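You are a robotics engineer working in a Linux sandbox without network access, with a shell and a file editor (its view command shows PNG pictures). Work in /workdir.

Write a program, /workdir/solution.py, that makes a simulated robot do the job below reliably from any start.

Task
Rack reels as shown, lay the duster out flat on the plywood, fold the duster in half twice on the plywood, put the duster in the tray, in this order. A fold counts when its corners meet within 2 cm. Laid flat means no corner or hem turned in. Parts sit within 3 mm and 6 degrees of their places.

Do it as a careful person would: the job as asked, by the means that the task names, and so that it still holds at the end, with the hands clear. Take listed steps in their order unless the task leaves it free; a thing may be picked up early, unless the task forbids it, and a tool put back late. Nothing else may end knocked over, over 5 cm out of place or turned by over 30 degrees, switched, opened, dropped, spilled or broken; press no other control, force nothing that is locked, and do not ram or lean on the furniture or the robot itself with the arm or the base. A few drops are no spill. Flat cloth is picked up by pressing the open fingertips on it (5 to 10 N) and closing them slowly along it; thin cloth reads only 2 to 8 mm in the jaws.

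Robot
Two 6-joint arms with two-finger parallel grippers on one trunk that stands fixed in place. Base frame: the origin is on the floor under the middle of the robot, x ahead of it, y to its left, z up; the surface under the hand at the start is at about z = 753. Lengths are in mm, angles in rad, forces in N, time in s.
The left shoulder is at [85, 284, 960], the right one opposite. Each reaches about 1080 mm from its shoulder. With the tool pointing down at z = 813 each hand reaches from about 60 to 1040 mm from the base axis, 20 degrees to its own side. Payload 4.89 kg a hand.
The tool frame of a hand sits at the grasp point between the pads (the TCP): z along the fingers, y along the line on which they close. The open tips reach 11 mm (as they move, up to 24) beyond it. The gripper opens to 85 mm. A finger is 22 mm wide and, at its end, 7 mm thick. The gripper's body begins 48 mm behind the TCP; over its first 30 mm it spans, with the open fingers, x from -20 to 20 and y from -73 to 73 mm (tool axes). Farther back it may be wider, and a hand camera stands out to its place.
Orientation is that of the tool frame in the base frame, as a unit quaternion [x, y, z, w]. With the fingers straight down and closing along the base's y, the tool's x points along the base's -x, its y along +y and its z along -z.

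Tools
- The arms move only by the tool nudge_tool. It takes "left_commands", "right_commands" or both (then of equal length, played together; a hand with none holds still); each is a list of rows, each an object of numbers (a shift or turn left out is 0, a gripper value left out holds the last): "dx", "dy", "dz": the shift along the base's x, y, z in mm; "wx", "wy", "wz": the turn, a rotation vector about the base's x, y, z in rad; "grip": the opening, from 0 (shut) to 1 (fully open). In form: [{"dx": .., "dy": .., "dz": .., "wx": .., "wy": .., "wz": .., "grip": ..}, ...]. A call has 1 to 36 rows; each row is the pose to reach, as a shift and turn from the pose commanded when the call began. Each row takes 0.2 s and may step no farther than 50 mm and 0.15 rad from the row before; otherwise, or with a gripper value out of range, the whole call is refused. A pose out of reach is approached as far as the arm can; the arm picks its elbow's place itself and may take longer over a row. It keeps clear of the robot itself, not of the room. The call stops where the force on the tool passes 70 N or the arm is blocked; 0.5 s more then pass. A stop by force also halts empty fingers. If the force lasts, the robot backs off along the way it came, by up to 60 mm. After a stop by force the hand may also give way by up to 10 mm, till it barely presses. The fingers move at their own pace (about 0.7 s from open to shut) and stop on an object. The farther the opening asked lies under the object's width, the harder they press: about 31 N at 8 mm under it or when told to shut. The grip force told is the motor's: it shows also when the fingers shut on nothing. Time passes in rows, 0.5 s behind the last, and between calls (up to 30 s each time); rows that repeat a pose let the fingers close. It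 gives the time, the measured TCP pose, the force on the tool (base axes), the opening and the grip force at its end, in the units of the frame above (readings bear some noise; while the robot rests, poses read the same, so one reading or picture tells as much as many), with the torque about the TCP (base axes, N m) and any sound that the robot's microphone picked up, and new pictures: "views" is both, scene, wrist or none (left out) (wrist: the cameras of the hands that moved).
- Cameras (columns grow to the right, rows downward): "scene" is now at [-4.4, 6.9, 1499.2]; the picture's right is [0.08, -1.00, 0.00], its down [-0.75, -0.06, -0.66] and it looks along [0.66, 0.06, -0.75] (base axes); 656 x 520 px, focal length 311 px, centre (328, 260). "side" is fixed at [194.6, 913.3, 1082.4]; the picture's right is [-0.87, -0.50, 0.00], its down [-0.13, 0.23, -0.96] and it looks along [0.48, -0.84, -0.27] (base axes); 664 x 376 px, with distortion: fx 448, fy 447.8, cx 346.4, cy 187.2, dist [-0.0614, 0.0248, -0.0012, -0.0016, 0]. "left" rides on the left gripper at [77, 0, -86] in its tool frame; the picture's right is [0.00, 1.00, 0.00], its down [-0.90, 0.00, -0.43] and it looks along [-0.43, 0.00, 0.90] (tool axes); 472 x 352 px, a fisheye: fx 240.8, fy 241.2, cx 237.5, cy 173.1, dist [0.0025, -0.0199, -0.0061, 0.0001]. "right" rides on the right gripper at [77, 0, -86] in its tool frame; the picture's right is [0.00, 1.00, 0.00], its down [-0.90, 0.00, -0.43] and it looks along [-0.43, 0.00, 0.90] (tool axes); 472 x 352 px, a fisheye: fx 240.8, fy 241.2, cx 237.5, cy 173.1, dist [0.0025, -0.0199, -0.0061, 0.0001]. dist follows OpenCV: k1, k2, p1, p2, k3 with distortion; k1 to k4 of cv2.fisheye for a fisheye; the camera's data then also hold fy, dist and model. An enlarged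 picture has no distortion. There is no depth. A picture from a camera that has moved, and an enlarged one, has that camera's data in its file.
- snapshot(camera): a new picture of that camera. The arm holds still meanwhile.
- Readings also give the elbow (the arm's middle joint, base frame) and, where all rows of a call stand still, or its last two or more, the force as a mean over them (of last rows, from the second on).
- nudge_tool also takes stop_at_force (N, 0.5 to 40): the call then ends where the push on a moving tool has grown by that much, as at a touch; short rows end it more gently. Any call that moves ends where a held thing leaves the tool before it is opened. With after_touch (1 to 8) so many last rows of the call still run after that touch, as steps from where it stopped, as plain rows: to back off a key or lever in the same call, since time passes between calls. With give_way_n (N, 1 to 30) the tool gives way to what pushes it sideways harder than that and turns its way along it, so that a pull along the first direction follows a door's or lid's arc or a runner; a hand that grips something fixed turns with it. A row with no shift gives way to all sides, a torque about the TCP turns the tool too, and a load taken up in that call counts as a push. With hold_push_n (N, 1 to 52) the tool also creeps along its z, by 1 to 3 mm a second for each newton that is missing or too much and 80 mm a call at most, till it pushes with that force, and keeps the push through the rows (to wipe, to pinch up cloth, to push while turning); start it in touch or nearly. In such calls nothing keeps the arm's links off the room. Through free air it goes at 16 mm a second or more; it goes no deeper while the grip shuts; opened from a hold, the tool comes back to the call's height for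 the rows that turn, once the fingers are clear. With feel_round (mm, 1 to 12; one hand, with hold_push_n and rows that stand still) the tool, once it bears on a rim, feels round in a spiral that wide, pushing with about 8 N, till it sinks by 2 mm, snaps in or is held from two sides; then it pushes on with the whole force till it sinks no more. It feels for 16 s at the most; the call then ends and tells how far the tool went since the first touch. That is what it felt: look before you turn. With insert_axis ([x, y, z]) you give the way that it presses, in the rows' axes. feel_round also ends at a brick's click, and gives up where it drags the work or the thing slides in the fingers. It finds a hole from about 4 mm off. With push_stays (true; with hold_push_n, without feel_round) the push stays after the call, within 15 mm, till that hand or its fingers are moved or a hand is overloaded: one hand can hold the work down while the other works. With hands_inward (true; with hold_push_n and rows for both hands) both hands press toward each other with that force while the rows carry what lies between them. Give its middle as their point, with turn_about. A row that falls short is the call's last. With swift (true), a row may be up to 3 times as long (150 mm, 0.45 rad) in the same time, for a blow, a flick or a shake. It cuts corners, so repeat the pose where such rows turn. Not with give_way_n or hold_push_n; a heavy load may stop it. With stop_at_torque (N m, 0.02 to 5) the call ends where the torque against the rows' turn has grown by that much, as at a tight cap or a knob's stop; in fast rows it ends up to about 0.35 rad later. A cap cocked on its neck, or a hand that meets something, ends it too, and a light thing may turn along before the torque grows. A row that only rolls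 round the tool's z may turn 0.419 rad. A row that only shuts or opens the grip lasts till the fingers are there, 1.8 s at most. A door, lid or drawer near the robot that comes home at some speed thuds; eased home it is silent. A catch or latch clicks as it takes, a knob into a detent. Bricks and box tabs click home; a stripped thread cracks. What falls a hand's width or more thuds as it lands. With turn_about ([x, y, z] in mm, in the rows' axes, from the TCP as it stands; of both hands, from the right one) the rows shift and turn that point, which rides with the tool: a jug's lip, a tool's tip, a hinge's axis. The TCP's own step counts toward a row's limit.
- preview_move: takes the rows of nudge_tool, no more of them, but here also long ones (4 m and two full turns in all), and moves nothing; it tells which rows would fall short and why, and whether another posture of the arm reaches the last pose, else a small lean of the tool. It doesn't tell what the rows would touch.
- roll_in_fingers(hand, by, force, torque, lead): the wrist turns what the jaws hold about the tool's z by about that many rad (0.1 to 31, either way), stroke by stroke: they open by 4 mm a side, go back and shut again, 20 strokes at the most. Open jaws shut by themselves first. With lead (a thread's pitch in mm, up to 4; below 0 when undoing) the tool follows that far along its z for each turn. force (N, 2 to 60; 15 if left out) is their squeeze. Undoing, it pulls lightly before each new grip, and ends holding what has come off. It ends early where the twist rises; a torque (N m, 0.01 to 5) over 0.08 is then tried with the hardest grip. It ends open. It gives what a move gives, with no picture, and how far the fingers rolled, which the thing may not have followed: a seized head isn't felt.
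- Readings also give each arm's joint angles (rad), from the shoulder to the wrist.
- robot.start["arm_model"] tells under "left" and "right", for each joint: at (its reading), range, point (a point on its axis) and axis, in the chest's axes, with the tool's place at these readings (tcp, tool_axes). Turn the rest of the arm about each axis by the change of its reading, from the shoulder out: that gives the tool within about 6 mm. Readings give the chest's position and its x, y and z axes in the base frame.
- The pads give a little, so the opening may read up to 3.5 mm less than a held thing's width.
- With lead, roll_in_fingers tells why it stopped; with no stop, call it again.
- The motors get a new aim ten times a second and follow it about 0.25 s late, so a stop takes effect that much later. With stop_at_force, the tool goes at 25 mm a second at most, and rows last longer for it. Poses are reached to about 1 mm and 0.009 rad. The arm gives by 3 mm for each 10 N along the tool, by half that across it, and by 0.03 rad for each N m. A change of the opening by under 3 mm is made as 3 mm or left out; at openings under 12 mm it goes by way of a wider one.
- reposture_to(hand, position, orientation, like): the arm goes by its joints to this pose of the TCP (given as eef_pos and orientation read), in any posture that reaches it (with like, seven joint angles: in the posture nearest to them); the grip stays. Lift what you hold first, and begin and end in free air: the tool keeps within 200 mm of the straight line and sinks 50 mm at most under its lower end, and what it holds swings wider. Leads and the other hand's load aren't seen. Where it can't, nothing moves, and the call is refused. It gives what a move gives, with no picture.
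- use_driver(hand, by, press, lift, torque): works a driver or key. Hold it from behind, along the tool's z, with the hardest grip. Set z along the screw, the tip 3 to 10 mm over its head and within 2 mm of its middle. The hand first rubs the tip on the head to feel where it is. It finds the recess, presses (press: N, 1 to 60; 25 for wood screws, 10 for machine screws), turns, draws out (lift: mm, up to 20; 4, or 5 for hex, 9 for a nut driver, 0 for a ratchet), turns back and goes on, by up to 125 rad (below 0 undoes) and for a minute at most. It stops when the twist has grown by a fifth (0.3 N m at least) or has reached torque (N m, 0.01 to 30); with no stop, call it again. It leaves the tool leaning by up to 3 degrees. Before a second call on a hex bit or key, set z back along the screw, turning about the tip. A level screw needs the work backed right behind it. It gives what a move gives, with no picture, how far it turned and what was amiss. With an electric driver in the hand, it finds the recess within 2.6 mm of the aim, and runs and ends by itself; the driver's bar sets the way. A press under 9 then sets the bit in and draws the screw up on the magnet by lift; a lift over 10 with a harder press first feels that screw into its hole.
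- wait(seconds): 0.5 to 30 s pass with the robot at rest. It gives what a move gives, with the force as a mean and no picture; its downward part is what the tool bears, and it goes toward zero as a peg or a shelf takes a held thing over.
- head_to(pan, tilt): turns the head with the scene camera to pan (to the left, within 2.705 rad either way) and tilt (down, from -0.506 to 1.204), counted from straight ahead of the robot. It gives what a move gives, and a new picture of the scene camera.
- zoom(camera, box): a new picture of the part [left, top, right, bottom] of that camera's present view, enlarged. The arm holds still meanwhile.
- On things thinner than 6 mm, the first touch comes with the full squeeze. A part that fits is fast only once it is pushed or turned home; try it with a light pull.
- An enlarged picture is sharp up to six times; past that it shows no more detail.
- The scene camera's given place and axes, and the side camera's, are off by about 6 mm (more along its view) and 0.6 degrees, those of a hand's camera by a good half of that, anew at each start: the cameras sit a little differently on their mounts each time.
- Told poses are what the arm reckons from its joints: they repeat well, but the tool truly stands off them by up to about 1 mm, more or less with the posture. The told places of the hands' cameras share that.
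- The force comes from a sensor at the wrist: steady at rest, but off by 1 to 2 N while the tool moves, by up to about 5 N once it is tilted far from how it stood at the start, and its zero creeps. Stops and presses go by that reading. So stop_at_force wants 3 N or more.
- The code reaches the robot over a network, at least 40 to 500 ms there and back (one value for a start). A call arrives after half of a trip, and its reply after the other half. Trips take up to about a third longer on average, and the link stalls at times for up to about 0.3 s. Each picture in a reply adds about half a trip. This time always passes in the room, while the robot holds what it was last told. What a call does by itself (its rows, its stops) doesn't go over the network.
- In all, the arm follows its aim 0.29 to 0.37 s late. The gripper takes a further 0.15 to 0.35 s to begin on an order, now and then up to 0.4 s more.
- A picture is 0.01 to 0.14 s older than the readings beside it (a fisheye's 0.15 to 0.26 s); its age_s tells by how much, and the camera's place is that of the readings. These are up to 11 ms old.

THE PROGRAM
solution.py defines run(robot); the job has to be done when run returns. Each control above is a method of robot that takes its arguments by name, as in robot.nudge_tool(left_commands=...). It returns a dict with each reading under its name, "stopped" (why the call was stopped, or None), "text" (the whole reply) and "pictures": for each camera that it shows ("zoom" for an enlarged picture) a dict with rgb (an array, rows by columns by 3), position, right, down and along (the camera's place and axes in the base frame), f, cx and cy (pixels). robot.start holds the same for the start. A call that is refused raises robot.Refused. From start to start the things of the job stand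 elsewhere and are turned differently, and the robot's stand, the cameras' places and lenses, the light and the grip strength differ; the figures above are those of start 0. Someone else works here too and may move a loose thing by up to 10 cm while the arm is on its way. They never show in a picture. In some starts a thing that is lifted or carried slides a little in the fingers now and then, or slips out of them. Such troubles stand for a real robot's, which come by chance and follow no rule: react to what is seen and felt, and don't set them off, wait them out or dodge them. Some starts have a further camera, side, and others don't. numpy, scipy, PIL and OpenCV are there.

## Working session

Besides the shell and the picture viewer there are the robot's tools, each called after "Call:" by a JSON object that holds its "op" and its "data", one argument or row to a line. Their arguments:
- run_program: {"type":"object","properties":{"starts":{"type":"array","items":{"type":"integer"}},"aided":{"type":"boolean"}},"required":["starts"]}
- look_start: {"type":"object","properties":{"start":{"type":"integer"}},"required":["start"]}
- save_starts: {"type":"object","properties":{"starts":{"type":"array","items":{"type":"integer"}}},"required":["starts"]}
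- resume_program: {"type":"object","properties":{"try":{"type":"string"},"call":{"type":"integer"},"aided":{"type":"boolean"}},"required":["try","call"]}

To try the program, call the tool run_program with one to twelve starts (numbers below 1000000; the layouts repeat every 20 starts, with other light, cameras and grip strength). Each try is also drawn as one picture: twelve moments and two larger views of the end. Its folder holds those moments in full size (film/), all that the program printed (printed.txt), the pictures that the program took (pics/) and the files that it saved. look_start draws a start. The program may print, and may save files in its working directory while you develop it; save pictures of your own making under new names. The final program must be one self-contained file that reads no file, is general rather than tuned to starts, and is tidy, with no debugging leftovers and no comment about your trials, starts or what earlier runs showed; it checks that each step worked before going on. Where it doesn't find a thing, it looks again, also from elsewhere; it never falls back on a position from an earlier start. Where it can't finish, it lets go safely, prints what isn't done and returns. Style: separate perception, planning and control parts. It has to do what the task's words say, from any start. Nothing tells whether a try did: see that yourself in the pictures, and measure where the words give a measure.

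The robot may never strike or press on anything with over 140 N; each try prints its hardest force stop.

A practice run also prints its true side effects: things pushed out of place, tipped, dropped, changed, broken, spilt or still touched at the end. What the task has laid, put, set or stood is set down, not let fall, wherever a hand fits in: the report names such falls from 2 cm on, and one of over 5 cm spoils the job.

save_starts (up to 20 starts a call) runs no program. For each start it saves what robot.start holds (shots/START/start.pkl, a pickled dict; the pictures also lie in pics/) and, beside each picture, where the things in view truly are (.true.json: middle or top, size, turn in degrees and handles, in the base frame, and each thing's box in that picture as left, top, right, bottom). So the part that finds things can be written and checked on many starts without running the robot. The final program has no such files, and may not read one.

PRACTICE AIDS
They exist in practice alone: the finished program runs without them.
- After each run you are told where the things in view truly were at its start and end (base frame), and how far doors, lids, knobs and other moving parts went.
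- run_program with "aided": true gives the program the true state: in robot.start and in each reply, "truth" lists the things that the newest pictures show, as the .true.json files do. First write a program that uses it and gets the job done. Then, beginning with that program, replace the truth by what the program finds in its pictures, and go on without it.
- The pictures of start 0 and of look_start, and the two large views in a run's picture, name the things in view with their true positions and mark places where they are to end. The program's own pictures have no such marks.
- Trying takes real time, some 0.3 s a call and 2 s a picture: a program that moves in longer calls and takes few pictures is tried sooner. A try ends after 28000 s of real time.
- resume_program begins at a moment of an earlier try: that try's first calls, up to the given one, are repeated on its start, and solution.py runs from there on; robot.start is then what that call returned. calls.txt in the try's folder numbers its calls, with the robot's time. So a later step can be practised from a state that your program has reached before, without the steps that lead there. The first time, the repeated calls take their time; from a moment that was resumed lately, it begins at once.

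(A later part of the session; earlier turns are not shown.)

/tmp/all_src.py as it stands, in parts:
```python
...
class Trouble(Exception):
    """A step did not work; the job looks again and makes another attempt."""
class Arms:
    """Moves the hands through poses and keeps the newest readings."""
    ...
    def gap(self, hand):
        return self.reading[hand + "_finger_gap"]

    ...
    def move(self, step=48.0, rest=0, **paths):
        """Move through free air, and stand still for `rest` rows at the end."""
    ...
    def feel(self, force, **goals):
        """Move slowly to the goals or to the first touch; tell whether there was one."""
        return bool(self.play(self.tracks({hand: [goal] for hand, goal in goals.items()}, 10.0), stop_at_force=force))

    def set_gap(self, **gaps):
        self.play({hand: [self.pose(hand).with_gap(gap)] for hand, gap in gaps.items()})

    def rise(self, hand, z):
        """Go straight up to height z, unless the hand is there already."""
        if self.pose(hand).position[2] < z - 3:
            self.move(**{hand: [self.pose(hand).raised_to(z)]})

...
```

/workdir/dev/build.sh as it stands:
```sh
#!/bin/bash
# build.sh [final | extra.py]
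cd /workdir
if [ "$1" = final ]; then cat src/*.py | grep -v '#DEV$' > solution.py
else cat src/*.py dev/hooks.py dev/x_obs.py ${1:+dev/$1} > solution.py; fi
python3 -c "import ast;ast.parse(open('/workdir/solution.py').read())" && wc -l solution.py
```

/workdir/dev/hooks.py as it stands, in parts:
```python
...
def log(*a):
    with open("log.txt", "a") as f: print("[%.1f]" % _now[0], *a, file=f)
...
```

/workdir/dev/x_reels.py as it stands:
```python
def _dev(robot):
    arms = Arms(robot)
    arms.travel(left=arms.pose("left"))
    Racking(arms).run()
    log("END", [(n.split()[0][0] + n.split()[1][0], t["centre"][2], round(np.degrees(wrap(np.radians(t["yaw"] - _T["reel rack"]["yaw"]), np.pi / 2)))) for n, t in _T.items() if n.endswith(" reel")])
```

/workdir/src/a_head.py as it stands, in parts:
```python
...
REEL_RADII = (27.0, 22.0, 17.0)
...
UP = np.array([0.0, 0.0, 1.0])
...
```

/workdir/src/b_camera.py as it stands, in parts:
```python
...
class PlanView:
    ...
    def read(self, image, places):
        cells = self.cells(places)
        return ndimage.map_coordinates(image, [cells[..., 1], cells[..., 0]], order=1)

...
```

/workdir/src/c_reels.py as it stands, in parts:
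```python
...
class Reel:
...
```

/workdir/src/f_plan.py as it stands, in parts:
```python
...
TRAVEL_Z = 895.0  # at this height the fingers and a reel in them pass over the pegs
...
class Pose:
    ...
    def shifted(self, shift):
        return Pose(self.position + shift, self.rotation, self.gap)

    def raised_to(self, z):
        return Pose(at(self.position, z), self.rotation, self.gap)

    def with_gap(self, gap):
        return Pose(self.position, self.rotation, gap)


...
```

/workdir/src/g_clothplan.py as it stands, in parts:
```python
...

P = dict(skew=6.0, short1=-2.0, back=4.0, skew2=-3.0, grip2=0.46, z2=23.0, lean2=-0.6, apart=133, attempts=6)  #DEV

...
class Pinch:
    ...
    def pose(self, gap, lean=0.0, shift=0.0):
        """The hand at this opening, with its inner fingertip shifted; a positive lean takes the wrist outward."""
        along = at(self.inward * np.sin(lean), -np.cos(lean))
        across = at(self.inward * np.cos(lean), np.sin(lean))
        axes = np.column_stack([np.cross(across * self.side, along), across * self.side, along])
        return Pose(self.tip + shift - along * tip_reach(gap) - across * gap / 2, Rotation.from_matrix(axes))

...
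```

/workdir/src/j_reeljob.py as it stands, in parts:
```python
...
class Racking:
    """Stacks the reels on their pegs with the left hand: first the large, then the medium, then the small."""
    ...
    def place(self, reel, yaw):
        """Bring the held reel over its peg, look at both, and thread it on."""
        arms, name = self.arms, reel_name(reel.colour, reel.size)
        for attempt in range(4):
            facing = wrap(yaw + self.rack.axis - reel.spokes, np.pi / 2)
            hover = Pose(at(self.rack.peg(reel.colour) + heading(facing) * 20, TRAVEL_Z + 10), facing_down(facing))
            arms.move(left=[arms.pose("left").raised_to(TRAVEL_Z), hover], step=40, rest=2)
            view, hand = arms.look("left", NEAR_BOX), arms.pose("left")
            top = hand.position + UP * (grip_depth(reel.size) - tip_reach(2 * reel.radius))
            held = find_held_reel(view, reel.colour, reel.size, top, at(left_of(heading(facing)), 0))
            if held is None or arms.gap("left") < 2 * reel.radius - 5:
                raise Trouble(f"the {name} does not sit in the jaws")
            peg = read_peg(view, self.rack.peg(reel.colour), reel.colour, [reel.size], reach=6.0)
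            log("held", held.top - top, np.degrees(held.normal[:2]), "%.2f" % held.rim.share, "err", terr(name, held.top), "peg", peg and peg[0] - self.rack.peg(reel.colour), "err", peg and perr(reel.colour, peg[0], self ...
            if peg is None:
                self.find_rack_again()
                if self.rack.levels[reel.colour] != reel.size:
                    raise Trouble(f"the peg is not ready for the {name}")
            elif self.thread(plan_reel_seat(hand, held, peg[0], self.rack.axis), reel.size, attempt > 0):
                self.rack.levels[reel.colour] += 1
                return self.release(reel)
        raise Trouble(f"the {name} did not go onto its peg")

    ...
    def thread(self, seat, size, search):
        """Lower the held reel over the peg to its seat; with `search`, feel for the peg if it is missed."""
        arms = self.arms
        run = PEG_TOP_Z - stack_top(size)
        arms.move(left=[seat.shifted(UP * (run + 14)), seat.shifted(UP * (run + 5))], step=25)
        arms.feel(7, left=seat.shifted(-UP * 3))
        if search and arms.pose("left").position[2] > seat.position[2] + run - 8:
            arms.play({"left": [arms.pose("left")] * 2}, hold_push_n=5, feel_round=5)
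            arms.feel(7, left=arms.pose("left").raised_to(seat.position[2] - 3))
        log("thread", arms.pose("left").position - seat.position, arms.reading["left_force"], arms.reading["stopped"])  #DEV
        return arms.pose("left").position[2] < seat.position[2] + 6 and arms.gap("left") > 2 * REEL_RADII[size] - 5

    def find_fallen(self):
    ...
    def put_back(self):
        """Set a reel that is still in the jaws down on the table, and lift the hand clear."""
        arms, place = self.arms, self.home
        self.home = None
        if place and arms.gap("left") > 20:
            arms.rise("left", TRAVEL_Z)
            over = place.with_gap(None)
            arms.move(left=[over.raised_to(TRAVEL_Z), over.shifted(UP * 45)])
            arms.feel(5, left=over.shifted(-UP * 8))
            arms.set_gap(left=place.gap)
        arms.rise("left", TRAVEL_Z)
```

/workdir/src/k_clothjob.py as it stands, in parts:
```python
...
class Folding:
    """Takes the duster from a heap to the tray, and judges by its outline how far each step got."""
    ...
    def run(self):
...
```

Call:
{"op": "run_program", "data": {
  "starts": [21,23,25,26,28,29,30,31,32,35,36,38],
  "aided": true
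}}

```text
start 21: the program ran to its end; ended at 334 s after 171 calls; force stops 0; side effects: none; picture: runs/035_start21/film.png
truly, at the start (base frame, mm): reel rack middle [817.0, 403.0, 795.0], turned -89.0 degrees; large red reel middle [711.0, 413.0, 762.0], turned -96.0 degrees; large green reel middle [688.0, 304.0, 762.0], turned -95.0 degrees; large blue reel middle [711.0, 508.0, 762.0], turned 17.0 degrees; medium red reel middle [590.0, 290.0, 762.0], turned 56.0 degrees; medium green reel middle [637.0, 400.0, 762.0], turned -84.0 degrees; medium blue reel middle [518.0, 312.0, 762.0], turned -92.0 degrees; small red reel middle [567.0, 420.0, 762.0], turned -157.0 degrees; small green reel middle [568.0, 528.0, 762.0], turned 112.0 degrees; small blue reel middle [462.0, 388.0, 762.0], turned -178.0 degrees; duster middle [661.0, -16.0, 770.0], its own corners [[626.0, 27.0, 756.0], [612.0, -80.0, 756.0], [713.0, -141.0, 757.0], [686.0, 120.0, 757.0]], 37% lying open; plywood top [655.0, 40.0, 753.0], turned -90.0 degrees; tray top [566.0, -339.0, 754.0], turned -87.0 degrees; tray middle [566.0, -339.0, 765.0], turned -87.0 degrees
truly, at the end (base frame, mm): reel rack middle [817.0, 403.0, 795.0], turned -89.0 degrees; large red reel middle [815.0, 479.0, 771.0], turned -89.0 degrees; large green reel middle [816.0, 404.0, 771.0], turned -89.0 degrees; large blue reel middle [817.0, 328.0, 771.0], turned 1.0 degrees; medium red reel middle [815.0, 479.0, 795.0], turned 91.0 degrees; medium green reel middle [816.0, 404.0, 795.0], turned -89.0 degrees; medium blue reel middle [817.0, 328.0, 795.0], turned -89.0 degrees; small red reel middle [815.0, 479.0, 819.0], turned -179.0 degrees; small green reel middle [817.0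, 404.0, 819.0], turned 91.0 degrees; small blue reel middle [817.0, 327.0, 819.0], turned -179.0 degrees; duster middle [560.0, -340.0, 767.0], its own corners [[495.0, -417.0, 775.0], [496.0, -417.0, 757.0], [495.0, -429.0, 761.0], [497.0, -428.0, 767.0]], 26% lying open; plywood top [655.0, 40.0, 753.0], turned -90.0 degrees; tray top [566.0, -339.0, 754.0], turned -87.0 degrees; tray middle [566.0, -339.0, 765.0], turned -87.0 degrees; plug middle [716.0, -445.0, 768.0], turned 67.0 degrees; relay middle [736.0, -564.0, 767.0], turned 0.0 degrees
The reels are racked, and the duster lies folded in the tray.

start 23: the program ran to its end; ended at 374 s after 169 calls; force stops 0; side effects: none; picture: runs/035_start23/film.png
truly, at the start (base frame, mm): reel rack middle [793.0, 405.0, 795.0], turned -85.0 degrees; large red reel middle [680.0, 416.0, 762.0], turned -90.0 degrees; large green reel middle [680.0, 336.0, 762.0], turned -110.0 degrees; large blue reel middle [694.0, 507.0, 762.0], turned -13.0 degrees; medium red reel middle [494.0, 350.0, 762.0], turned -160.0 degrees; medium green reel middle [560.0, 564.0, 762.0], turned 139.0 degrees; medium blue reel middle [588.0, 357.0, 762.0], turned 129.0 degrees; small red reel middle [476.0, 526.0, 762.0], turned -122.0 degrees; small green reel middle [506.0, 456.0, 762.0], turned -148.0 degrees; small blue reel middle [569.0, 488.0, 762.0], turned -174.0 degrees; duster middle [689.0, 13.0, 770.0], its own corners [[655.0, 57.0, 756.0], [635.0, -48.0, 756.0], [732.0, -119.0, 757.0], [728.0, 149.0, 757.0]], 37% lying open; plywood top [655.0, 40.0, 753.0], turned -90.0 degrees; tray top [569.0, -343.0, 754.0], turned -88.0 degrees; tray middle [569.0, -343.0, 765.0], turned -88.0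 degrees
truly, at the end (base frame, mm): reel rack middle [793.0, 405.0, 795.0], turned -85.0 degrees; large red reel middle [787.0, 481.0, 771.0], turned -84.0 degrees; large green reel middle [793.0, 406.0, 771.0], turned -85.0 degrees; large blue reel middle [799.0, 330.0, 771.0], turned 5.0 degrees; medium red reel middle [787.0, 482.0, 795.0], turned -174.0 degrees; medium green reel middle [794.0, 406.0, 795.0], turned -175.0 degrees; medium blue reel middle [799.0, 329.0, 795.0], turned 95.0 degrees; small red reel middle [787.0, 482.0, 819.0], turned -85.0 degrees; small green reel middle [794.0, 405.0, 819.0], turned -175.0 degrees; small blue reel middle [800.0, 329.0, 819.0], turned -174.0 degrees; duster middle [562.0, -340.0, 766.0], its own corners [[490.0, -412.0, 775.0], [497.0, -419.0, 757.0], [494.0, -425.0, 763.0], [494.0, -424.0, 774.0]], 26% lying open; plywood top [655.0, 40.0, 753.0], turned -90.0 degrees; tray top [569.0, -343.0, 754.0], turned -88.0 degrees; tray middle [569.0, -343.0, 765.0], turned -88.0 degrees; plug middle [716.0, -445.0, 768.0], turned 67.0 degrees; relay middle [736.0, -564.0, 767.0], turned 0.0 degrees
The reels are racked, and the duster lies folded in the tray.

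start 25: the program ran to its end; ended at 340 s after 179 calls; force stops 0; side effects: none; picture: runs/035_start25/film.png
truly, at the start (base frame, mm): reel rack middle [753.0, 402.0, 795.0], turned -94.0 degrees; large red reel middle [641.0, 426.0, 762.0], turned -72.0 degrees; large green reel middle [620.0, 327.0, 762.0], turned -79.0 degrees; large blue reel middle [634.0, 522.0, 762.0], turned 55.0 degrees; medium red reel middle [510.0, 314.0, 762.0], turned -3.0 degrees; medium green reel middle [451.0, 465.0, 762.0], turned -84.0 degrees; medium blue reel middle [433.0, 535.0, 762.0], turned 21.0 degrees; small red reel middle [530.0, 420.0, 762.0], turned -31.0 degrees; small green reel middle [530.0, 482.0, 762.0], turned 163.0 degrees; small blue reel middle [440.0, 363.0, 762.0], turned -61.0 degrees; duster middle [650.0, 16.0, 770.0], its own corners [[617.0, 61.0, 756.0], [594.0, -44.0, 756.0], [702.0, -116.0, 757.0], [686.0, 147.0, 758.0]], 38% lying open; plywood top [605.0, 40.0, 753.0], turned -90.0 degrees; tray top [522.0, -309.0, 754.0], turned -87.0 degrees; tray middle [522.0, -309.0, 765.0], turned -87.0 degrees; shard middle [758.0, -326.0, 757.0], turned 147.0 degrees
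truly, at the end (base frame, mm): reel rack middle [753.0, 402.0, 795.0], turned -94.0 degrees; large red reel middle [758.0, 478.0, 771.0], turned -94.0 degrees; large green reel middle [753.0, 402.0, 771.0], turned -94.0 degrees; large blue reel middle [747.0, 326.0, 771.0], turned 86.0 degrees; medium red reel middle [759.0, 477.0, 795.0], turned -4.0 degrees; medium green reel middle [753.0, 402.0, 795.0], turned -94.0 degrees; medium blue reel middle [747.0, 326.0, 795.0], turned 85.0 degrees; small red reel middle [758.0, 477.0, 819.0], turned -5.0 degrees; small green reel middle [753.0, 402.0, 819.0], turned 175.0 degrees; small blue reel middle [748.0, 326.0, 819.0], turned -95.0 degrees; duster middle [506.0, -309.0, 767.0], its own corners [[444.0, -386.0, 776.0], [442.0, -385.0, 757.0], [438.0, -397.0, 762.0], [445.0, -398.0, 772.0]], 27% lying open; plywood top [605.0, 40.0, 753.0], turned -90.0 degrees; tray top [522.0, -309.0, 754.0], turned -87.0 degrees; tray middle [522.0, -309.0, 765.0], turned -87.0 degrees; plug middle [666.0, -445.0, 768.0], turned 67.0 degrees; wire coil middle [728.0, -448.0, 800.0], turned -83.0 degrees
The reels are racked, and the duster lies folded in the tray.

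start 26: the program ran to its end; ended at 343 s after 172 calls; force stops 0; side effects: none; picture: runs/035_start26/film.png
truly, at the start (base frame, mm): reel rack middle [810.0, 194.0, 797.0], turned -98.0 degrees; large red reel middle [445.0, 281.0, 762.0], turned -31.0 degrees; large green reel middle [642.0, 168.0, 762.0], turned -92.0 degrees; large blue reel middle [598.0, 355.0, 762.0], turned 10.0 degrees; medium red reel middle [545.0, 127.0, 762.0], turned -144.0 degrees; medium green reel middle [692.0, 265.0, 762.0], turned 172.0 degrees; medium blue reel middle [545.0, 236.0, 762.0], turned -143.0 degrees; small red reel middle [490.0, 390.0, 762.0], turned 52.0 degrees; small green reel middle [724.0, 378.0, 762.0], turned -28.0 degrees; small blue reel middle [460.0, 171.0, 762.0], turned -57.0 degrees; duster middle [751.0, -142.0, 771.0], its own corners [[703.0, -99.0, 756.0], [703.0, -211.0, 756.0], [808.0, -257.0, 758.0], [763.0, -2.0, 762.0]], 36% lying open; plywood top [655.0, -110.0, 753.0], turned -90.0 degrees; tray top [578.0, -452.0, 754.0], turned -90.0 degrees; tray middle [578.0, -452.0, 765.0], turned -90.0 degrees; shard middle [808.0, -476.0, 757.0], turned 147.0 degrees; shard middle [783.0, -516.0, 754.0], turned 168.0 degrees
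truly, at the end (base frame, mm): reel rack middle [810.0, 193.0, 797.0], turned -98.0 degrees; large red reel middle [821.0, 268.0, 771.0], turned -8.0 degrees; large green reel middle [811.0, 193.0, 773.0], turned -98.0 degrees; large blue reel middle [799.0, 117.0, 774.0], turned -7.0 degrees; medium red reel middle [822.0, 268.0, 795.0], turned 172.0 degrees; medium green reel middle [811.0, 193.0, 797.0], turned 172.0 degrees; medium blue reel middle [800.0, 117.0, 798.0], turned 172.0 degrees; small red reel middle [822.0, 269.0, 819.0], turned 82.0 degrees; small green reel middle [811.0, 194.0, 821.0], turned -8.0 degrees; small blue reel middle [800.0, 118.0, 822.0], turned -98.0 degrees; duster middle [571.0, -452.0, 765.0], its own corners [[498.0, -522.0, 777.0], [492.0, -523.0, 759.0], [498.0, -536.0, 764.0], [500.0, -535.0, 773.0]], 27% lying open; plywood top [655.0, -110.0, 753.0], turned -90.0 degrees; tray top [578.0, -452.0, 754.0], turned -90.0 degrees; tray middle [578.0, -452.0, 765.0], turned -90.0 degrees; plug middle [716.0, -595.0, 768.0], turned 67.0 degrees; wire coil middle [778.0, -598.0, 800.0], turned -83.0 degrees
The reels are racked, and the duster lies folded in the tray.

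start 28: the program ran to its end; ended at 395 s after 190 calls; force stops 0; side effects: none; picture: runs/035_start28/film.png
truly, at the start (base frame, mm): reel rack middle [699.0, 345.0, 795.0], turned 69.0 degrees; large red reel middle [485.0, 346.0, 762.0], turned 70.0 degrees; large green reel middle [544.0, 249.0, 762.0], turned -93.0 degrees; large blue reel middle [568.0, 444.0, 762.0], turned -81.0 degrees; medium red reel middle [472.0, 254.0, 762.0], turned -87.0 degrees; medium green reel middle [472.0, 451.0, 762.0], turned -14.0 degrees; medium blue reel middle [360.0, 450.0, 762.0], turned -10.0 degrees; small red reel middle [375.0, 268.0, 762.0], turned -126.0 degrees; small green reel middle [412.0, 345.0, 762.0], turned -106.0 degrees; small blue reel middle [353.0, 378.0, 762.0], turned -166.0 degrees; duster middle [558.0, -7.0, 771.0], its own corners [[507.0, 24.0, 756.0], [526.0, -88.0, 761.0], [656.0, -113.0, 757.0], [571.0, 138.0, 757.0]], 38% lying open; plywood top [555.0, -10.0, 753.0], turned -90.0 degrees; tray top [471.0, -384.0, 754.0], turned -89.0 degrees; leaflet middle [902.0, 241.0, 883.0], turned -91.0 degrees; tray middle [471.0, -384.0, 765.0], turned -89.0 degrees
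truly, at the end (base frame, mm): reel rack middle [699.0, 345.0, 795.0], turned 69.0 degrees; large red reel middle [672.0, 274.0, 771.0], turned 69.0 degrees; large green reel middle [699.0, 345.0, 771.0], turned -111.0 degrees; large blue reel middle [726.0, 416.0, 771.0], turned -111.0 degrees; medium red reel middle [672.0, 274.0, 795.0], turned -111.0 degrees; medium green reel middle [700.0, 345.0, 795.0], turned -22.0 degrees; medium blue reel middle [726.0, 416.0, 795.0], turned -21.0 degrees; small red reel middle [672.0, 275.0, 819.0], turned -111.0 degrees; small green reel middle [700.0, 345.0, 819.0], turned -111.0 degrees; small blue reel middle [726.0, 417.0, 819.0], turned 159.0 degrees; duster middle [469.0, -386.0, 765.0], its own corners [[399.0, -455.0, 780.0], [390.0, -454.0, 758.0], [395.0, -472.0, 763.0], [395.0, -468.0, 772.0]], 28% lying open; plywood top [555.0, -10.0, 753.0], turned -90.0 degrees; tray top [471.0, -384.0, 754.0], turned -89.0 degrees; tray middle [471.0, -384.0, 765.0], turned -89.0 degrees; plug middle [616.0, -495.0, 768.0], turned 67.0 degrees; wire coil middle [678.0, -498.0, 800.0], turned -83.0 degrees
The reels are racked, and the duster lies folded in the tray.

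start 29: the program ran to its end; ended at 410 s after 181 calls; force stops 0; side effects: none; picture: runs/035_start29/film.png
truly, at the start (base frame, mm): reel rack middle [771.0, 270.0, 795.0], turned 99.0 degrees; large red reel middle [666.0, 289.0, 762.0], turned -89.0 degrees; large green reel middle [630.0, 215.0, 762.0], turned -85.0 degrees; large blue reel middle [665.0, 391.0, 762.0], turned -104.0 degrees; medium red reel middle [551.0, 210.0, 762.0], turned -167.0 degrees; medium green reel middle [576.0, 380.0, 762.0], turned -90.0 degrees; medium blue reel middle [474.0, 438.0, 762.0], turned -160.0 degrees; small red reel middle [543.0, 441.0, 762.0], turned 73.0 degrees; small green reel middle [598.0, 285.0, 762.0], turned -49.0 degrees; small blue reel middle [485.0, 229.0, 762.0], turned -67.0 degrees; duster middle [637.0, -82.0, 771.0], its own corners [[573.0, -51.0, 756.0], [613.0, -161.0, 756.0], [718.0, -189.0, 756.0], [599.0, 39.0, 756.0]], 34% lying open; plywood top [655.0, -60.0, 753.0], turned -90.0 degrees; tray top [578.0, -402.0, 754.0], turned -90.0 degrees; tray middle [578.0, -402.0, 765.0], turned -90.0 degrees
truly, at the end (base frame, mm): reel rack middle [784.0, 282.0, 795.0], turned 101.0 degrees; large red reel middle [799.0, 208.0, 771.0], turned -79.0 degrees; large green reel middle [784.0, 282.0, 771.0], turned -79.0 degrees; large blue reel middle [769.0, 357.0, 771.0], turned -79.0 degrees; medium red reel middle [800.0, 208.0, 795.0], turned -169.0 degrees; medium green reel middle [785.0, 282.0, 795.0], turned -79.0 degrees; medium blue reel middle [769.0, 357.0, 795.0], turned -169.0 degrees; small red reel middle [800.0, 207.0, 819.0], turned 101.0 degrees; small green reel middle [785.0, 282.0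, 819.0], turned -79.0 degrees; small blue reel middle [770.0, 356.0, 819.0], turned -79.0 degrees; duster middle [571.0, -402.0, 766.0], its own corners [[500.0, -474.0, 775.0], [504.0, -477.0, 757.0], [502.0, -488.0, 762.0], [500.0, -486.0, 773.0]], 26% lying open; plywood top [655.0, -60.0, 753.0], turned -90.0 degrees; tray top [578.0, -402.0, 754.0], turned -90.0 degrees; tray middle [578.0, -402.0, 765.0], turned -90.0 degrees; plug middle [716.0, -545.0, 768.0], turned 67.0 degrees; wire coil middle [778.0, -548.0, 800.0], turned -83.0 degrees
The reels are racked, and the duster lies folded in the tray.

start 30: the program ran to its end; ended at 350 s after 180 calls; force stops 0; side effects: none; picture: runs/035_start30/film.png
truly, at the start (base frame, mm): reel rack middle [863.0, 461.0, 795.0], turned -88.0 degrees; large red reel middle [715.0, 450.0, 762.0], turned 114.0 degrees; large green reel middle [730.0, 363.0, 762.0], turned -81.0 degrees; large blue reel middle [708.0, 530.0, 762.0], turned -90.0 degrees; medium red reel middle [640.0, 325.0, 762.0], turned 98.0 degrees; medium green reel middle [629.0, 515.0, 762.0], turned -86.0 degrees; medium blue reel middle [596.0, 403.0, 762.0], turned -126.0 degrees; small red reel middle [561.0, 504.0, 762.0], turned -135.0 degrees; small green reel middle [715.0, 596.0, 762.0], turned 148.0 degrees; small blue reel middle [506.0, 349.0, 762.0], turned -164.0 degrees; duster middle [697.0, 126.0, 770.0], its own corners [[642.0, 155.0, 756.0], [659.0, 43.0, 756.0], [787.0, 7.0, 756.0], [703.0, 269.0, 757.0]], 39% lying open; plywood top [705.0, 90.0, 753.0], turned -90.0 degrees; tray top [628.0, -252.0, 754.0], turned -90.0 degrees; tray middle [628.0, -252.0, 765.0], turned -90.0 degrees
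truly, at the end (base frame, mm): reel rack middle [863.0, 461.0, 795.0], turned -88.0 degrees; large red reel middle [860.0, 537.0, 771.0], turned 92.0 degrees; large green reel middle [863.0, 462.0, 771.0], turned -88.0 degrees; large blue reel middle [865.0, 385.0, 771.0], turned -88.0 degrees; medium red reel middle [860.0, 537.0, 795.0], turned 91.0 degrees; medium green reel middle [864.0, 462.0, 795.0], turned -88.0 degrees; medium blue reel middle [865.0, 385.0, 795.0], turned -89.0 degrees; small red reel middle [860.0, 537.0, 819.0], turned -178.0 degrees; small green reel middle [864.0, 462.0, 819.0], turned -178.0 degrees; small blue reel middle [865.0, 386.0, 819.0], turned -179.0 degrees; duster middle [624.0, -250.0, 766.0], its own corners [[553.0, -324.0, 777.0], [547.0, -324.0, 758.0], [553.0, -336.0, 763.0], [555.0, -335.0, 771.0]], 27% lying open; plywood top [705.0, 90.0, 753.0], turned -90.0 degrees; tray top [628.0, -252.0, 754.0], turned -90.0 degrees; tray middle [628.0, -252.0, 765.0], turned -90.0 degrees
The reels are racked, and the duster lies folded in the tray.

start 31: the program ran to its end; ended at 349 s after 179 calls; force stops 0; side effects: none; picture: runs/035_start31/film.png
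truly, at the start (base frame, mm): reel rack middle [840.0, 302.0, 795.0], turned -104.0 degrees; large red reel middle [716.0, 294.0, 762.0], turned -59.0 degrees; large green reel middle [698.0, 204.0, 762.0], turned -101.0 degrees; large blue reel middle [719.0, 400.0, 762.0], turned 87.0 degrees; medium red reel middle [588.0, 212.0, 762.0], turned 64.0 degrees; medium green reel middle [592.0, 369.0, 762.0], turned 22.0 degrees; medium blue reel middle [624.0, 284.0, 762.0], turned -102.0 degrees; small red reel middle [523.0, 380.0, 762.0], turned -33.0 degrees; small green reel middle [651.0, 442.0, 762.0], turned 111.0 degrees; small blue reel middle [543.0, 287.0, 762.0], turned 58.0 degrees; duster middle [727.0, -50.0, 770.0], its own corners [[702.0, 0.0, 756.0], [670.0, -106.0, 758.0], [752.0, -187.0, 759.0], [799.0, 80.0, 757.0]], 39% lying open; plywood top [705.0, -60.0, 753.0], turned -90.0 degrees; tray top [628.0, -402.0, 754.0], turned -90.0 degrees; tray middle [628.0, -402.0, 765.0], turned -90.0 degrees; shard middle [858.0, -426.0, 757.0], turned 147.0 degrees; shard middle [833.0, -466.0, 754.0], turned 168.0 degrees
truly, at the end (base frame, mm): reel rack middle [840.0, 302.0, 795.0], turned -104.0 degrees; large red reel middle [858.0, 376.0, 771.0], turned -14.0 degrees; large green reel middle [840.0, 303.0, 771.0], turned -104.0 degrees; large blue reel middle [821.0, 228.0, 771.0], turned 76.0 degrees; medium red reel middle [859.0, 376.0, 795.0], turned 75.0 degrees; medium green reel middle [840.0, 302.0, 795.0], turned -14.0 degrees; medium blue reel middle [822.0, 228.0, 795.0], turned -105.0 degrees; small red reel middle [859.0, 376.0, 819.0], turned -15.0 degrees; small green reel middle [840.0, 302.0, 819.0], turned 75.0 degrees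; small blue reel middle [822.0, 229.0, 819.0], turned 75.0 degrees; duster middle [623.0, -408.0, 766.0], its own corners [[546.0, -476.0, 775.0], [546.0, -483.0, 757.0], [551.0, -490.0, 764.0], [548.0, -489.0, 773.0]], 27% lying open; plywood top [705.0, -60.0, 753.0], turned -90.0 degrees; tray top [628.0, -402.0, 754.0], turned -90.0 degrees; tray middle [628.0, -402.0, 765.0], turned -90.0 degrees
The reels are racked, and the duster lies folded in the tray.

start 32: the program ran to its end; ended at 386 s after 176 calls; force stops 0; side effects: none; picture: runs/035_start32/film.png
truly, at the start (base frame, mm): reel rack middle [643.0, 253.0, 795.0], turned -92.0 degrees; large red reel middle [551.0, 244.0, 762.0], turned -79.0 degrees; large green reel middle [559.0, 163.0, 762.0], turned -95.0 degrees; large blue reel middle [494.0, 352.0, 762.0], turned -114.0 degrees; medium red reel middle [492.0, 152.0, 762.0], turned -90.0 degrees; medium green reel middle [742.0, 199.0, 762.0], turned 57.0 degrees; medium blue reel middle [442.0, 248.0, 762.0], turned 4.0 degrees; small red reel middle [363.0, 376.0, 762.0], turned -143.0 degrees; small green reel middle [372.0, 192.0, 762.0], turned -158.0 degrees; small blue reel middle [379.0, 278.0, 762.0], turned 115.0 degrees; duster middle [617.0, -72.0, 771.0], its own corners [[564.0, -53.0, 756.0], [607.0, -153.0, 758.0], [725.0, -149.0, 758.0], [580.0, 63.0, 757.0]], 37% lying open; plywood top [555.0, -110.0, 753.0], turned -90.0 degrees; tray top [478.0, -452.0, 754.0], turned -90.0 degrees; tray middle [478.0, -452.0, 765.0], turned -90.0 degrees; shard middle [708.0, -476.0, 757.0], turned 147.0 degrees; shard middle [683.0, -516.0, 754.0], turned 168.0 degrees
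truly, at the end (base frame, mm): reel rack middle [643.0, 253.0, 795.0], turned -92.0 degrees; large red reel middle [646.0, 330.0, 771.0], turned -92.0 degrees; large green reel middle [643.0, 254.0, 771.0], turned -92.0 degrees; large blue reel middle [640.0, 177.0, 771.0], turned -92.0 degrees; medium red reel middle [646.0, 329.0, 795.0], turned -92.0 degrees; medium green reel middle [643.0, 253.0, 795.0], turned -3.0 degrees; medium blue reel middle [641.0, 177.0, 795.0], turned -2.0 degrees; small red reel middle [646.0, 329.0, 819.0], turned 178.0 degrees; small green reel middle [643.0, 253.0, 819.0], turned 177.0 degrees; small blue reel middle [640.0, 177.0, 819.0], turned 88.0 degrees; duster middle [473.0, -447.0, 766.0], its own corners [[403.0, -518.0, 779.0], [397.0, -522.0, 760.0], [403.0, -534.0, 764.0], [401.0, -529.0, 773.0]], 26% lying open; plywood top [555.0, -110.0, 753.0], turned -90.0 degrees; tray top [478.0, -452.0, 754.0], turned -90.0 degrees; tray middle [478.0, -452.0, 765.0], turned -90.0 degrees; plug middle [616.0, -595.0, 768.0], turned 67.0 degrees; wire coil middle [678.0, -598.0, 800.0], turned -83.0 degrees
The reels are racked, and the duster lies folded in the tray.

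start 35: the program ran to its end; ended at 349 s after 178 calls; force stops 0; side effects: none; picture: runs/035_start35/film.png
truly, at the start (base frame, mm): reel rack middle [863.0, 323.0, 795.0], turned 85.0 degrees; large red reel middle [685.0, 343.0, 762.0], turned -86.0 degrees; large green reel middle [757.0, 299.0, 762.0], turned -92.0 degrees; large blue reel middle [763.0, 394.0, 762.0], turned -98.0 degrees; medium red reel middle [589.0, 258.0, 762.0], turned -91.0 degrees; medium green reel middle [615.0, 425.0, 762.0], turned -97.0 degrees; medium blue reel middle [733.0, 484.0, 762.0], turned 30.0 degrees; small red reel middle [526.0, 468.0, 762.0], turned -5.0 degrees; small green reel middle [571.0, 358.0, 762.0], turned -5.0 degrees; small blue reel middle [517.0, 257.0, 762.0], turned -120.0 degrees; duster middle [696.0, 4.0, 773.0], its own corners [[638.0, 37.0, 756.0], [669.0, -71.0, 756.0], [788.0, -90.0, 756.0], [646.0, 118.0, 756.0]], 33% lying open; plywood top [705.0, -10.0, 753.0], turned -90.0 degrees; tray top [611.0, -356.0, 754.0], turned -89.0 degrees; tray middle [611.0, -356.0, 765.0], turned -89.0 degrees
truly, at the end (base frame, mm): reel rack middle [863.0, 323.0, 795.0], turned 85.0 degrees; large red reel middle [856.0, 246.0, 771.0], turned -94.0 degrees; large green reel middle [863.0, 322.0, 771.0], turned -94.0 degrees; large blue reel middle [868.0, 399.0, 771.0], turned -94.0 degrees; medium red reel middle [857.0, 246.0, 795.0], turned -95.0 degrees; medium green reel middle [863.0, 322.0, 795.0], turned -95.0 degrees; medium blue reel middle [870.0, 398.0, 795.0], turned -5.0 degrees; small red reel middle [857.0, 246.0, 819.0], turned -4.0 degrees; small green reel middle [863.0, 322.0, 819.0],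 turned -4.0 degrees; small blue reel middle [869.0, 399.0, 819.0], turned -95.0 degrees; duster middle [599.0, -348.0, 766.0], its own corners [[532.0, -420.0, 776.0], [522.0, -423.0, 760.0], [529.0, -434.0, 765.0], [531.0, -433.0, 772.0]], 26% lying open; plywood top [705.0, -10.0, 753.0], turned -90.0 degrees; tray top [611.0, -356.0, 754.0], turned -89.0 degrees; tray middle [611.0, -356.0, 765.0], turned -89.0 degrees; plug middle [766.0, -495.0, 768.0], turned 67.0 degrees
The reels are racked, and the duster lies folded in the tray.

start 36: the program ran to its end; ended at 332 s after 171 calls; force stops 0; side effects: none; picture: runs/035_start36/film.png
truly, at the start (base frame, mm): reel rack middle [694.0, 244.0, 795.0], turned -91.0 degrees; large red reel middle [576.0, 286.0, 762.0], turned -9.0 degrees; large green reel middle [555.0, 159.0, 762.0], turned -86.0 degrees; large blue reel middle [593.0, 368.0, 762.0], turned 79.0 degrees; medium red reel middle [467.0, 299.0, 762.0], turned -166.0 degrees; medium green reel middle [797.0, 330.0, 762.0], turned -14.0 degrees; medium blue reel middle [788.0, 199.0, 762.0], turned -75.0 degrees; small red reel middle [519.0, 386.0, 762.0], turned -13.0 degrees; small green reel middle [427.0, 237.0, 762.0], turned 101.0 degrees; small blue reel middle [445.0, 144.0, 762.0], turned 46.0 degrees; duster middle [624.0, -72.0, 771.0], its own corners [[602.0, -22.0, 756.0], [556.0, -119.0, 756.0], [641.0, -203.0, 757.0], [672.0, 53.0, 757.0]], 35% lying open; plywood top [605.0, -110.0, 753.0], turned -90.0 degrees; tray top [528.0, -452.0, 754.0], turned -90.0 degrees; leaflet middle [949.0, 145.0, 883.0], turned -90.0 degrees; tray middle [528.0, -452.0, 765.0], turned -90.0 degrees
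truly, at the end (base frame, mm): reel rack middle [694.0, 244.0, 795.0], turned -91.0 degrees; large red reel middle [696.0, 320.0, 771.0], turned -1.0 degrees; large green reel middle [694.0, 243.0, 771.0], turned -91.0 degrees; large blue reel middle [693.0, 168.0, 771.0], turned 89.0 degrees; medium red reel middle [696.0, 319.0, 795.0], turned 179.0 degrees; medium green reel middle [695.0, 244.0, 795.0], turned -1.0 degrees; medium blue reel middle [693.0, 168.0, 795.0], turned -91.0 degrees; small red reel middle [696.0, 320.0, 819.0], turned -1.0 degrees; small green reel middle [695.0, 243.0, 819.0], turned 90.0 degrees; small blue reel middle [693.0, 168.0, 819.0], turned 89.0 degrees; duster middle [522.0, -446.0, 766.0], its own corners [[452.0, -519.0, 778.0], [442.0, -518.0, 761.0], [450.0, -529.0, 765.0], [454.0, -530.0, 772.0]], 27% lying open; plywood top [605.0, -110.0, 753.0], turned -90.0 degrees; tray top [528.0, -452.0, 754.0], turned -90.0 degrees; tray middle [528.0, -452.0, 765.0], turned -90.0 degrees; plug middle [666.0, -595.0, 768.0], turned 67.0 degrees; wire coil middle [728.0, -598.0, 800.0], turned -83.0 degrees
The reels are racked, and the duster lies folded in the tray.

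start 38: the program ran to its end; ended at 372 s after 182 calls; force stops 0; side effects: none; picture: runs/035_start38/film.png
truly, at the start (base frame, mm): reel rack middle [784.0, 310.0, 795.0], turned -97.0 degrees; large red reel middle [597.0, 285.0, 762.0], turned -98.0 degrees; large green reel middle [684.0, 222.0, 762.0], turned -94.0 degrees; large blue reel middle [682.0, 379.0, 762.0], turned 51.0 degrees; medium red reel middle [515.0, 208.0, 762.0], turned -160.0 degrees; medium green reel middle [573.0, 384.0, 762.0], turned -75.0 degrees; medium blue reel middle [499.0, 295.0, 762.0], turned -135.0 degrees; small red reel middle [461.0, 414.0, 762.0], turned -177.0 degrees; small green reel middle [431.0, 301.0, 762.0], turned -174.0 degrees; small blue reel middle [429.0, 217.0, 762.0], turned 140.0 degrees; duster middle [651.0, -37.0, 771.0], its own corners [[628.0, 6.0, 756.0], [593.0, -92.0, 756.0], [674.0, -173.0, 756.0], [709.0, 91.0, 757.0]], 37% lying open; plywood top [605.0, -60.0, 753.0], turned -90.0 degrees; tray top [528.0, -402.0, 754.0], turned -90.0 degrees; tray middle [528.0, -402.0, 765.0], turned -90.0 degrees; shard middle [758.0, -426.0, 757.0], turned 147.0 degrees; shard middle [733.0, -466.0, 754.0], turned 168.0 degrees
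truly, at the end (base frame, mm): reel rack middle [784.0, 310.0, 795.0], turned -97.0 degrees; large red reel middle [793.0, 385.0, 771.0], turned -96.0 degrees; large green reel middle [784.0, 309.0, 771.0], turned -97.0 degrees; large blue reel middle [775.0, 235.0, 771.0], turned 84.0 degrees; medium red reel middle [793.0, 385.0, 795.0], turned 173.0 degrees; medium green reel middle [785.0, 309.0, 795.0], turned -97.0 degrees; medium blue reel middle [776.0, 235.0, 795.0], turned -97.0 degrees; small red reel middle [794.0, 385.0, 819.0], turned 173.0 degrees; small green reel middle [785.0, 309.0, 819.0], turned 174.0 degrees; small blue reel middle [776.0, 235.0, 819.0], turned 173.0 degrees; duster middle [521.0, -406.0, 765.0], its own corners [[446.0, -474.0, 777.0], [441.0, -476.0, 758.0], [446.0, -488.0, 763.0], [447.0, -487.0, 770.0]], 27% lying open; plywood top [605.0, -60.0, 753.0], turned -90.0 degrees; tray top [528.0, -402.0, 754.0], turned -90.0 degrees; tray middle [528.0, -402.0, 765.0], turned -90.0 degrees; plug middle [666.0, -545.0, 768.0], turned 67.0 degrees; wire coil middle [728.0, -548.0, 800.0], turned -83.0 degrees
The reels are racked, and the duster lies folded in the tray.
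```

```bash
cd /workdir; python3 dev/sum.py 035 | grep -E "after step (1|2|3)|==" | cut -d'|' -f1 | sed 's/.*open//' | paste - - - - | cut -c1-220; grep -h TROUBLE runs/035_*/log.txt | cut -d' ' -f3- | cut -c1-60 | sed -E 's/(large|medium|small) (red|green|blue)//; s/row [0-9]+//' | sort | uniq -c; grep -E "held|thread|TROUBLE|survey" runs/035_start29/log.txt | cut -c1-190 | head -24
```

```text
== 035_start21	 0.52 top 771 miss L [-5, -10] R [5, -6] 	 0.26 top 785 [[4, 4], [1, -7], [5, -6]] MAX 11 	 0.26 top 788 [[-1, 0], [1, -11], [-1, -12]] MAX 12 
== 035_start23	 0.52 top 771 miss L [-1, -6] R [4, -2] 	 0.26 top 785 [[-2, 10], [1, -3], [3, -2]] MAX 13 	 0.26 top 787 [[-7, 7], [-3, -5], [-3, -6]] MAX 14 
== 035_start25	 0.51 top 769 miss L [-4, -10] R [5, -6] 	 0.27 top 785 [[5, 4], [4, -7], [4, -6]] MAX 11 	 0.27 top 787 [[2, -1], [3, -13], [-4, -12]] MAX 13 
== 035_start26	 0.54 top 769 miss L [-3, -10] R [6, -6] 	 0.26 top 785 [[3, 5], [2, -6], [5, -6]] MAX 11 	 0.27 top 781 [[6, 1], [8, -12], [6, -13]] MAX 14 
== 035_start28	 0.52 top 770 miss L [-9, -12] R [7, -9] 	 0.27 top 784 [[5, 1], [1, -8], [6, -10]] MAX 12 	 0.28 top 781 [[9, -1], [5, -14], [5, -18]] MAX 19 
== 035_start29	 0.51 top 769 miss L [-4, -11] R [5, -4] 	 0.26 top 784 [[0, 7], [-2, -2], [4, -4]] MAX 12 	 0.26 top 788 [[-4, 3], [-4, -9], [-2, -11]] MAX 14 
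== 035_start30	 0.52 top 770 miss L [-4, -10] R [4, -6] 	 0.27 top 784 [[2, 4], [1, -7], [4, -6]] MAX 11 	 0.27 top 781 [[6, 0], [8, -11], [6, -12]] MAX 14 
== 035_start31	 0.52 top 769 miss L [-1, -6] R [6, -2] 	 0.27 top 785 [[-3, 9], [-3, -4], [5, -2]] MAX 14 	 0.27 top 782 [[0, 7], [2, -6], [5, -7]] MAX 15 
== 035_start32	 0.52 top 769 miss L [-6, -10] R [5, -7] 	 0.26 top 786 [[2, 7], [0, -4], [4, -7]] MAX 14 	 0.26 top 783 [[6, 4], [4, -7], [6, -12]] MAX 16 
== 035_start35	 0.51 top 770 miss L [-6, -9] R [4, -6] 	 0.26 top 783 [[4, 5], [0, -7], [3, -6]] MAX 13 	 0.26 top 782 [[10, 3], [9, -10], [7, -11]] MAX 14 
== 035_start36	 0.52 top 770 miss L [-5, -10] R [7, -6] 	 0.26 top 785 [[3, 1], [0, -9], [6, -7]] MAX 10 	 0.27 top 782 [[10, -1], [12, -12], [8, -11]] MAX 17 
== 035_start38	 0.52 top 769 miss L [-2, -9] R [5, -5] 	 0.26 top 784 [[1, 6], [1, -5], [4, -5]] MAX 11 	 0.27 top 781 [[5, 2], [6, -11], [5, -12]] MAX 14 
      2 a move was cut short: stopped in  (left hand): the held
      1 the  reel does not sit in the jaws
      1 the fingers met something above the  reel
      4 the jaws did not close on the  reel
[5.2] survey [631.1 400.3] Rack(middle=array([771.3, 267.9]), axis=-1.4214073829022957, levels=[0, 0, 0]) [(0, 0), (0, 1), (0, 2), (1, 0), (1, 1), (1, 2), (2, 0), (2, 1), (2, 2)]
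[45.5] held [ 0.5 -1.6 -0.2] [0. 0.] 0.96 err [ 2.1 -1.1] peg [-0.4  0.4] err [ 1.7 -0.2]
[50.8] thread [-0.1 -0.4 39.5] [0.4, 0.2, 0.3] stopped in row 5 (left hand): the held thing left the tool; the commanded pose is now the measured one
[52.8] TROUBLE the large blue reel does not sit in the jaws
[56.3] survey [596.4 313.4] Rack(middle=array([785.4, 280.9]), axis=-1.3759356767665716, levels=[0, 0, 1]) [(0, 0), (0, 1), (0, 2), (1, 0), (1, 1), (1, 2), (2, 1), (2, 2)]
[77.1] held [ 0.3 -1.4  0.6] [0.1 0. ] 0.97 err [ 1.9 -1. ] peg [0.1 0.5] err [ 1.5 -0.6]
[84.1] thread [0.2 0.2 0. ] [-1.0, 0.2, 5.1] None
[101.0] held [ 0.7 -0.8 -0.5] [0.1 0. ] 0.97 err [ 0.9 -1.3] peg [-0.1  0.5] err [ 1.5 -0.6]
[108.4] thread [ 0.1 -0.1  0.4] [0.0, 0.1, 0.5] stopped in row 9 (left hand): the force on the tool changed by as much as was asked; the commanded pose now lies on the row's line, as far alo
[126.6] held [-0.4 -0.5 -0.6] [ 0.5 -0.1] 0.97 err [ 1.6 -0.9] peg [-0.3  0.2] err [ 0.9 -0.9]
[132.8] thread [ 0.6 -0.  -0.6] [0.3, -0.2, 0.2] stopped in row 7 (left hand): the force on the tool changed by as much as was asked; the commanded pose now lies on the row's line, as far al
[149.7] held [ 0.3 -0.9  0.3] [-0.5  0. ] 0.99 err [ 1.3 -1.5] peg [0.5 0.6] err [ 1.9 -0.5]
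[155.5] thread [ 0.5 -0.1 -0. ] [-1.7, -0.2, 4.4] None
[172.5] held [ 0.5 -1.1 -0.1] [-0.2  0. ] 0.94 err [ 1.3 -1.5] peg [0.2 0.3] err [ 1.8 -0.7]
[178.8] thread [ 0.7 -0.4 -0.2] [-0.5, 0.4, 3.9] None
[196.4] held [-0.3 -0.7  0. ] [ 0.2 -0. ] 0.97 err [ 1.4 -1.1] peg [ 0.2 -0.1] err [ 1.4 -1.3]
[201.5] thread [ 0.6 -0.5  0.1] [0.4, 0.3, 0.9] stopped in row 5 (left hand): the force on the tool changed by as much as was asked; the commanded pose now lies on the row's line, as far alo
[217.2] TROUBLE a move was cut short: stopped in row 9 (left hand): the held thing left the tool; the commanded pose is now the measured one
[219.9] survey [591.  307.3] Rack(middle=array([785.7, 281.1]), axis=-1.3842473503762895, levels=[2, 2, 3]) [(0, 2), (1, 2)]
[236.6] held [-0.5 -0.7  0.1] [ 0.2 -0.1] 0.92 err [ 0.8 -0.6] peg [0.7 0.3] err [ 2.4 -0.6]
[241.7] thread [-0.6 -0.1  0.3] [0.3, 0.1, 0.2] stopped in row 5 (left hand): the force on the tool changed by as much as was asked; the commanded pose now lies on the row's line, as far alo
[258.7] held [-0.1 -1.2  0.4] [-0.5 -0.3] 0.96 err [ 1.3 -1.4] peg [1.4 0.6] err [ 2.7 -0.4]
[263.6] thread [-0.3  0.1  0.4] [-0.1, -0.1, 0.6] stopped in row 5 (left hand): the force on the tool changed by as much as was asked; the commanded pose now lies on the row's line, as far a
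[269.8] survey [785.7 281.1] Rack(middle=array([785.3, 281.6]), axis=-1.3797259608916317, levels=[3, 3, 3]) []
```

```bash
cd /workdir && awk '$1>=17 && $1<=25' runs/035_start29/moves.txt | cut -c1-200; cat > dev/t8.py <<'EOF'
import glob,ast,numpy as np,itertools
from scipy.optimize import minimize
D=[]
for d in sorted(glob.glob('/workdir/runs/029_*')+glob.glob('/workdir/runs/035_*')):
    got={}
    for l in open(d+'/log.txt'):
        w=l.split()
        if len(w)>2 and w[1]=='TRUE' and w[2] in '23': got[w[2]]=np.array(ast.literal_eval(l.split(None,3)[3])[0])[:,:2].astype(float)
    if 'start19' in d: continue
    a=np.array([got['2']-got['2'][1],got['3']-got['3'][1]])
    if '/029' in d: a[:,[0,3],0]-=2.5
    D.append(a)
D=np.array(D); np.set_printoptions(precision=1,suppress=True)
print(D.mean(0).reshape(2,-1),D.std(0).reshape(2,-1),sep='\n')
def dist(p):
    s,b,k,h=p; E=D.copy()
    E[:,:,2]+=[-0.8*s+h,s]; E[:,:,3]+=[0.7*s+h+k,-s+b]; E[:,:,0]+=[k,b]
    return np.linalg.norm(E[:,:,:,None]-E[:,:,None],axis=-1).max((2,3))
f=lambda p:np.log(np.exp(dist(p)/1.5).sum())
r=minimize(f,np.zeros(4),method='Nelder-Mead',options=dict(initial_simplex=np.vstack([np.zeros(4),np.eye(4)*2])))
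print(r.x); print(np.sort(dist([0]*4),0).T); print(np.sort(dist(r.x),0).T)
EOF
python3 dev/t8.py
```

```text
17 [45.5] {'left_commands': 9} | l [779.6 352.5 905.2] F[ 0.3  0.3 -1.5] gap 52.4 gf 42.2 
19 [48.0] {'left_commands': 3} | l [760.5 346.1 880.1] F[ 0.3 -0.3 -0.6] gap 52.4 gf 41.7 
20 [50.8] {'left_commands': 9, 'stop_at_force': 7} | l [760.2 346.  833.3] F[0.4 0.2 0.3] gap 22.4 gf 1.8 
21 [52.8] {'left_commands': 5} | l [779.2 352.8 904.7] F[  0.6  -0.2 -10.9] gap 8.8 gf 43.0 
23 [56.3] {'left_commands': 8} | l [ 568.5  312.9 1084.5] F[ 0.3 -0.1  0.3] gap 85.3 gf 0.1 
25 [63.7] {'left_commands': 8} | l [770.9 355.5 904.8] F[0.3 0.4 0.2] gap 65.3 gf 0.1 
[[  2.1   4.7   0.    0.    4.3  -5.5   0.5  -6.3]
 [  3.4   1.3   0.    0.    2.8 -11.3   4.2 -10.6]]
[[2.4 2.9 0.  0.  1.3 1.9 1.8 2.2]
 [4.6 2.9 0.  0.  3.9 2.4 3.9 2.7]]
[ 0.7  0.  -2.2 -3. ]
[[ 9.1 10.4 11.  11.  11.2 11.2 11.3 11.4 11.4 11.7 11.7 12.2 12.4 12.6
  13.  13.3 13.6 14.1 15.5]
 [12.  12.2 12.4 13.2 13.3 13.6 13.6 14.  14.1 14.3 14.4 14.4 14.4 14.9
  16.  16.  16.9 17.  18.7]]
[[10.3 10.7 11.7 11.9 12.  12.  12.2 12.2 12.2 12.5 12.9 13.4 13.4 13.7
  13.8 13.9 13.9 14.2 14.3]
 [12.1 12.2 12.7 12.7 12.7 13.4 13.7 13.7 13.7 13.9 14.1 14.4 14.6 14.7
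  14.7 15.  15.4 15.4 17.4]]
```

```bash
cd /workdir && python3 - <<'EOF'
p='src/j_reeljob.py'; s=open(p).read()
s=s.replace('''            if held is None or arms.gap("left") < 2 * reel.radius - 5:''','''            if held is None or not self.holds(reel.size):''')
s=s.replace('''        if search and arms.pose("left").position[2] > seat.position[2] + run - 8:''','''        if search and self.holds(size) and arms.pose("left").position[2] > seat.position[2] + run - 8:''')
s=s.replace('''        return arms.pose("left").position[2] < seat.position[2] + 6 and arms.gap("left") > 2 * REEL_RADII[size] - 5
''','''        if not self.holds(size):
            raise Trouble("a reel slipped out of the jaws over its peg")
        return arms.pose("left").position[2] < seat.position[2] + 6

    def holds(self, size):
        return self.arms.gap("left") > 2 * REEL_RADII[size] - 5
''')
a=s.index('        if place and arms.gap("left") > 20:')
s=s[:a]+'''        if place:
            arms.set_gap(left=0.0)
            if arms.gap("left") > 20:
                arms.rise("left", TRAVEL_Z)
                over = place.with_gap(None)
                arms.move(left=[over.raised_to(TRAVEL_Z), over.shifted(UP * 45)])
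                arms.feel(5, left=over.shifted(-UP * 8))
            arms.set_gap(left=place.gap)  # jaws that lost their reel may have shut on a peg
        arms.rise("left", TRAVEL_Z)


'''
open(p,'w').write(s)
p='src/g_clothplan.py'; s=open(p).read()
s=s.replace('skew=6.0, short1=-2.0, back=4.0, skew2=-3.0','skew=5.5, short1=-3.0, back=4.0, skew2=-4.5')
open(p,'w').write(s)
EOF
sed -n '/def thread/,/def find_fallen/p' src/j_reeljob.py; dev/build.sh x_reels.py; grep -n "^19 \|^20 \|^21 " runs/035_start29/calls.txt | cut -c1-150
```

```text
    def thread(self, seat, size, search):
        """Lower the held reel over the peg to its seat; with `search`, feel for the peg if it is missed."""
        arms = self.arms
        run = PEG_TOP_Z - stack_top(size)
        arms.move(left=[seat.shifted(UP * (run + 14)), seat.shifted(UP * (run + 5))], step=25)
        arms.feel(7, left=seat.shifted(-UP * 3))
        if search and self.holds(size) and arms.pose("left").position[2] > seat.position[2] + run - 8:
            arms.play({"left": [arms.pose("left")] * 2}, hold_push_n=5, feel_round=5)
            arms.feel(7, left=arms.pose("left").raised_to(seat.position[2] - 3))
        log("thread", arms.pose("left").position - seat.position, arms.reading["left_force"], arms.reading["stopped"])  #DEV
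        if not self.holds(size):
            raise Trouble("a reel slipped out of the jaws over its peg")
        return arms.pose("left").position[2] < seat.position[2] + 6

    def holds(self, size):
        return self.arms.gap("left") > 2 * REEL_RADII[size] - 5

    def find_fallen(self):
1506 solution.py
19:19 48.0 s nudge_tool
20:20 50.8 s nudge_tool
21:21 52.8 s nudge_tool
```

```bash
cd /workdir && cat > dev/x_t.py <<'EOF'
def _dev(robot):
    arms = Arms(robot)
    r = Racking(arms); r.area = np.array([600.0, 320]); r.home = arms.pose("left").with_gap(72); r.unchecked = Reel(2, 0, 0, None)
    r.run()
    Folding(arms, r.rack).run()
EOF
dev/build.sh x_t.py
```

```text
1506 solution.py
```

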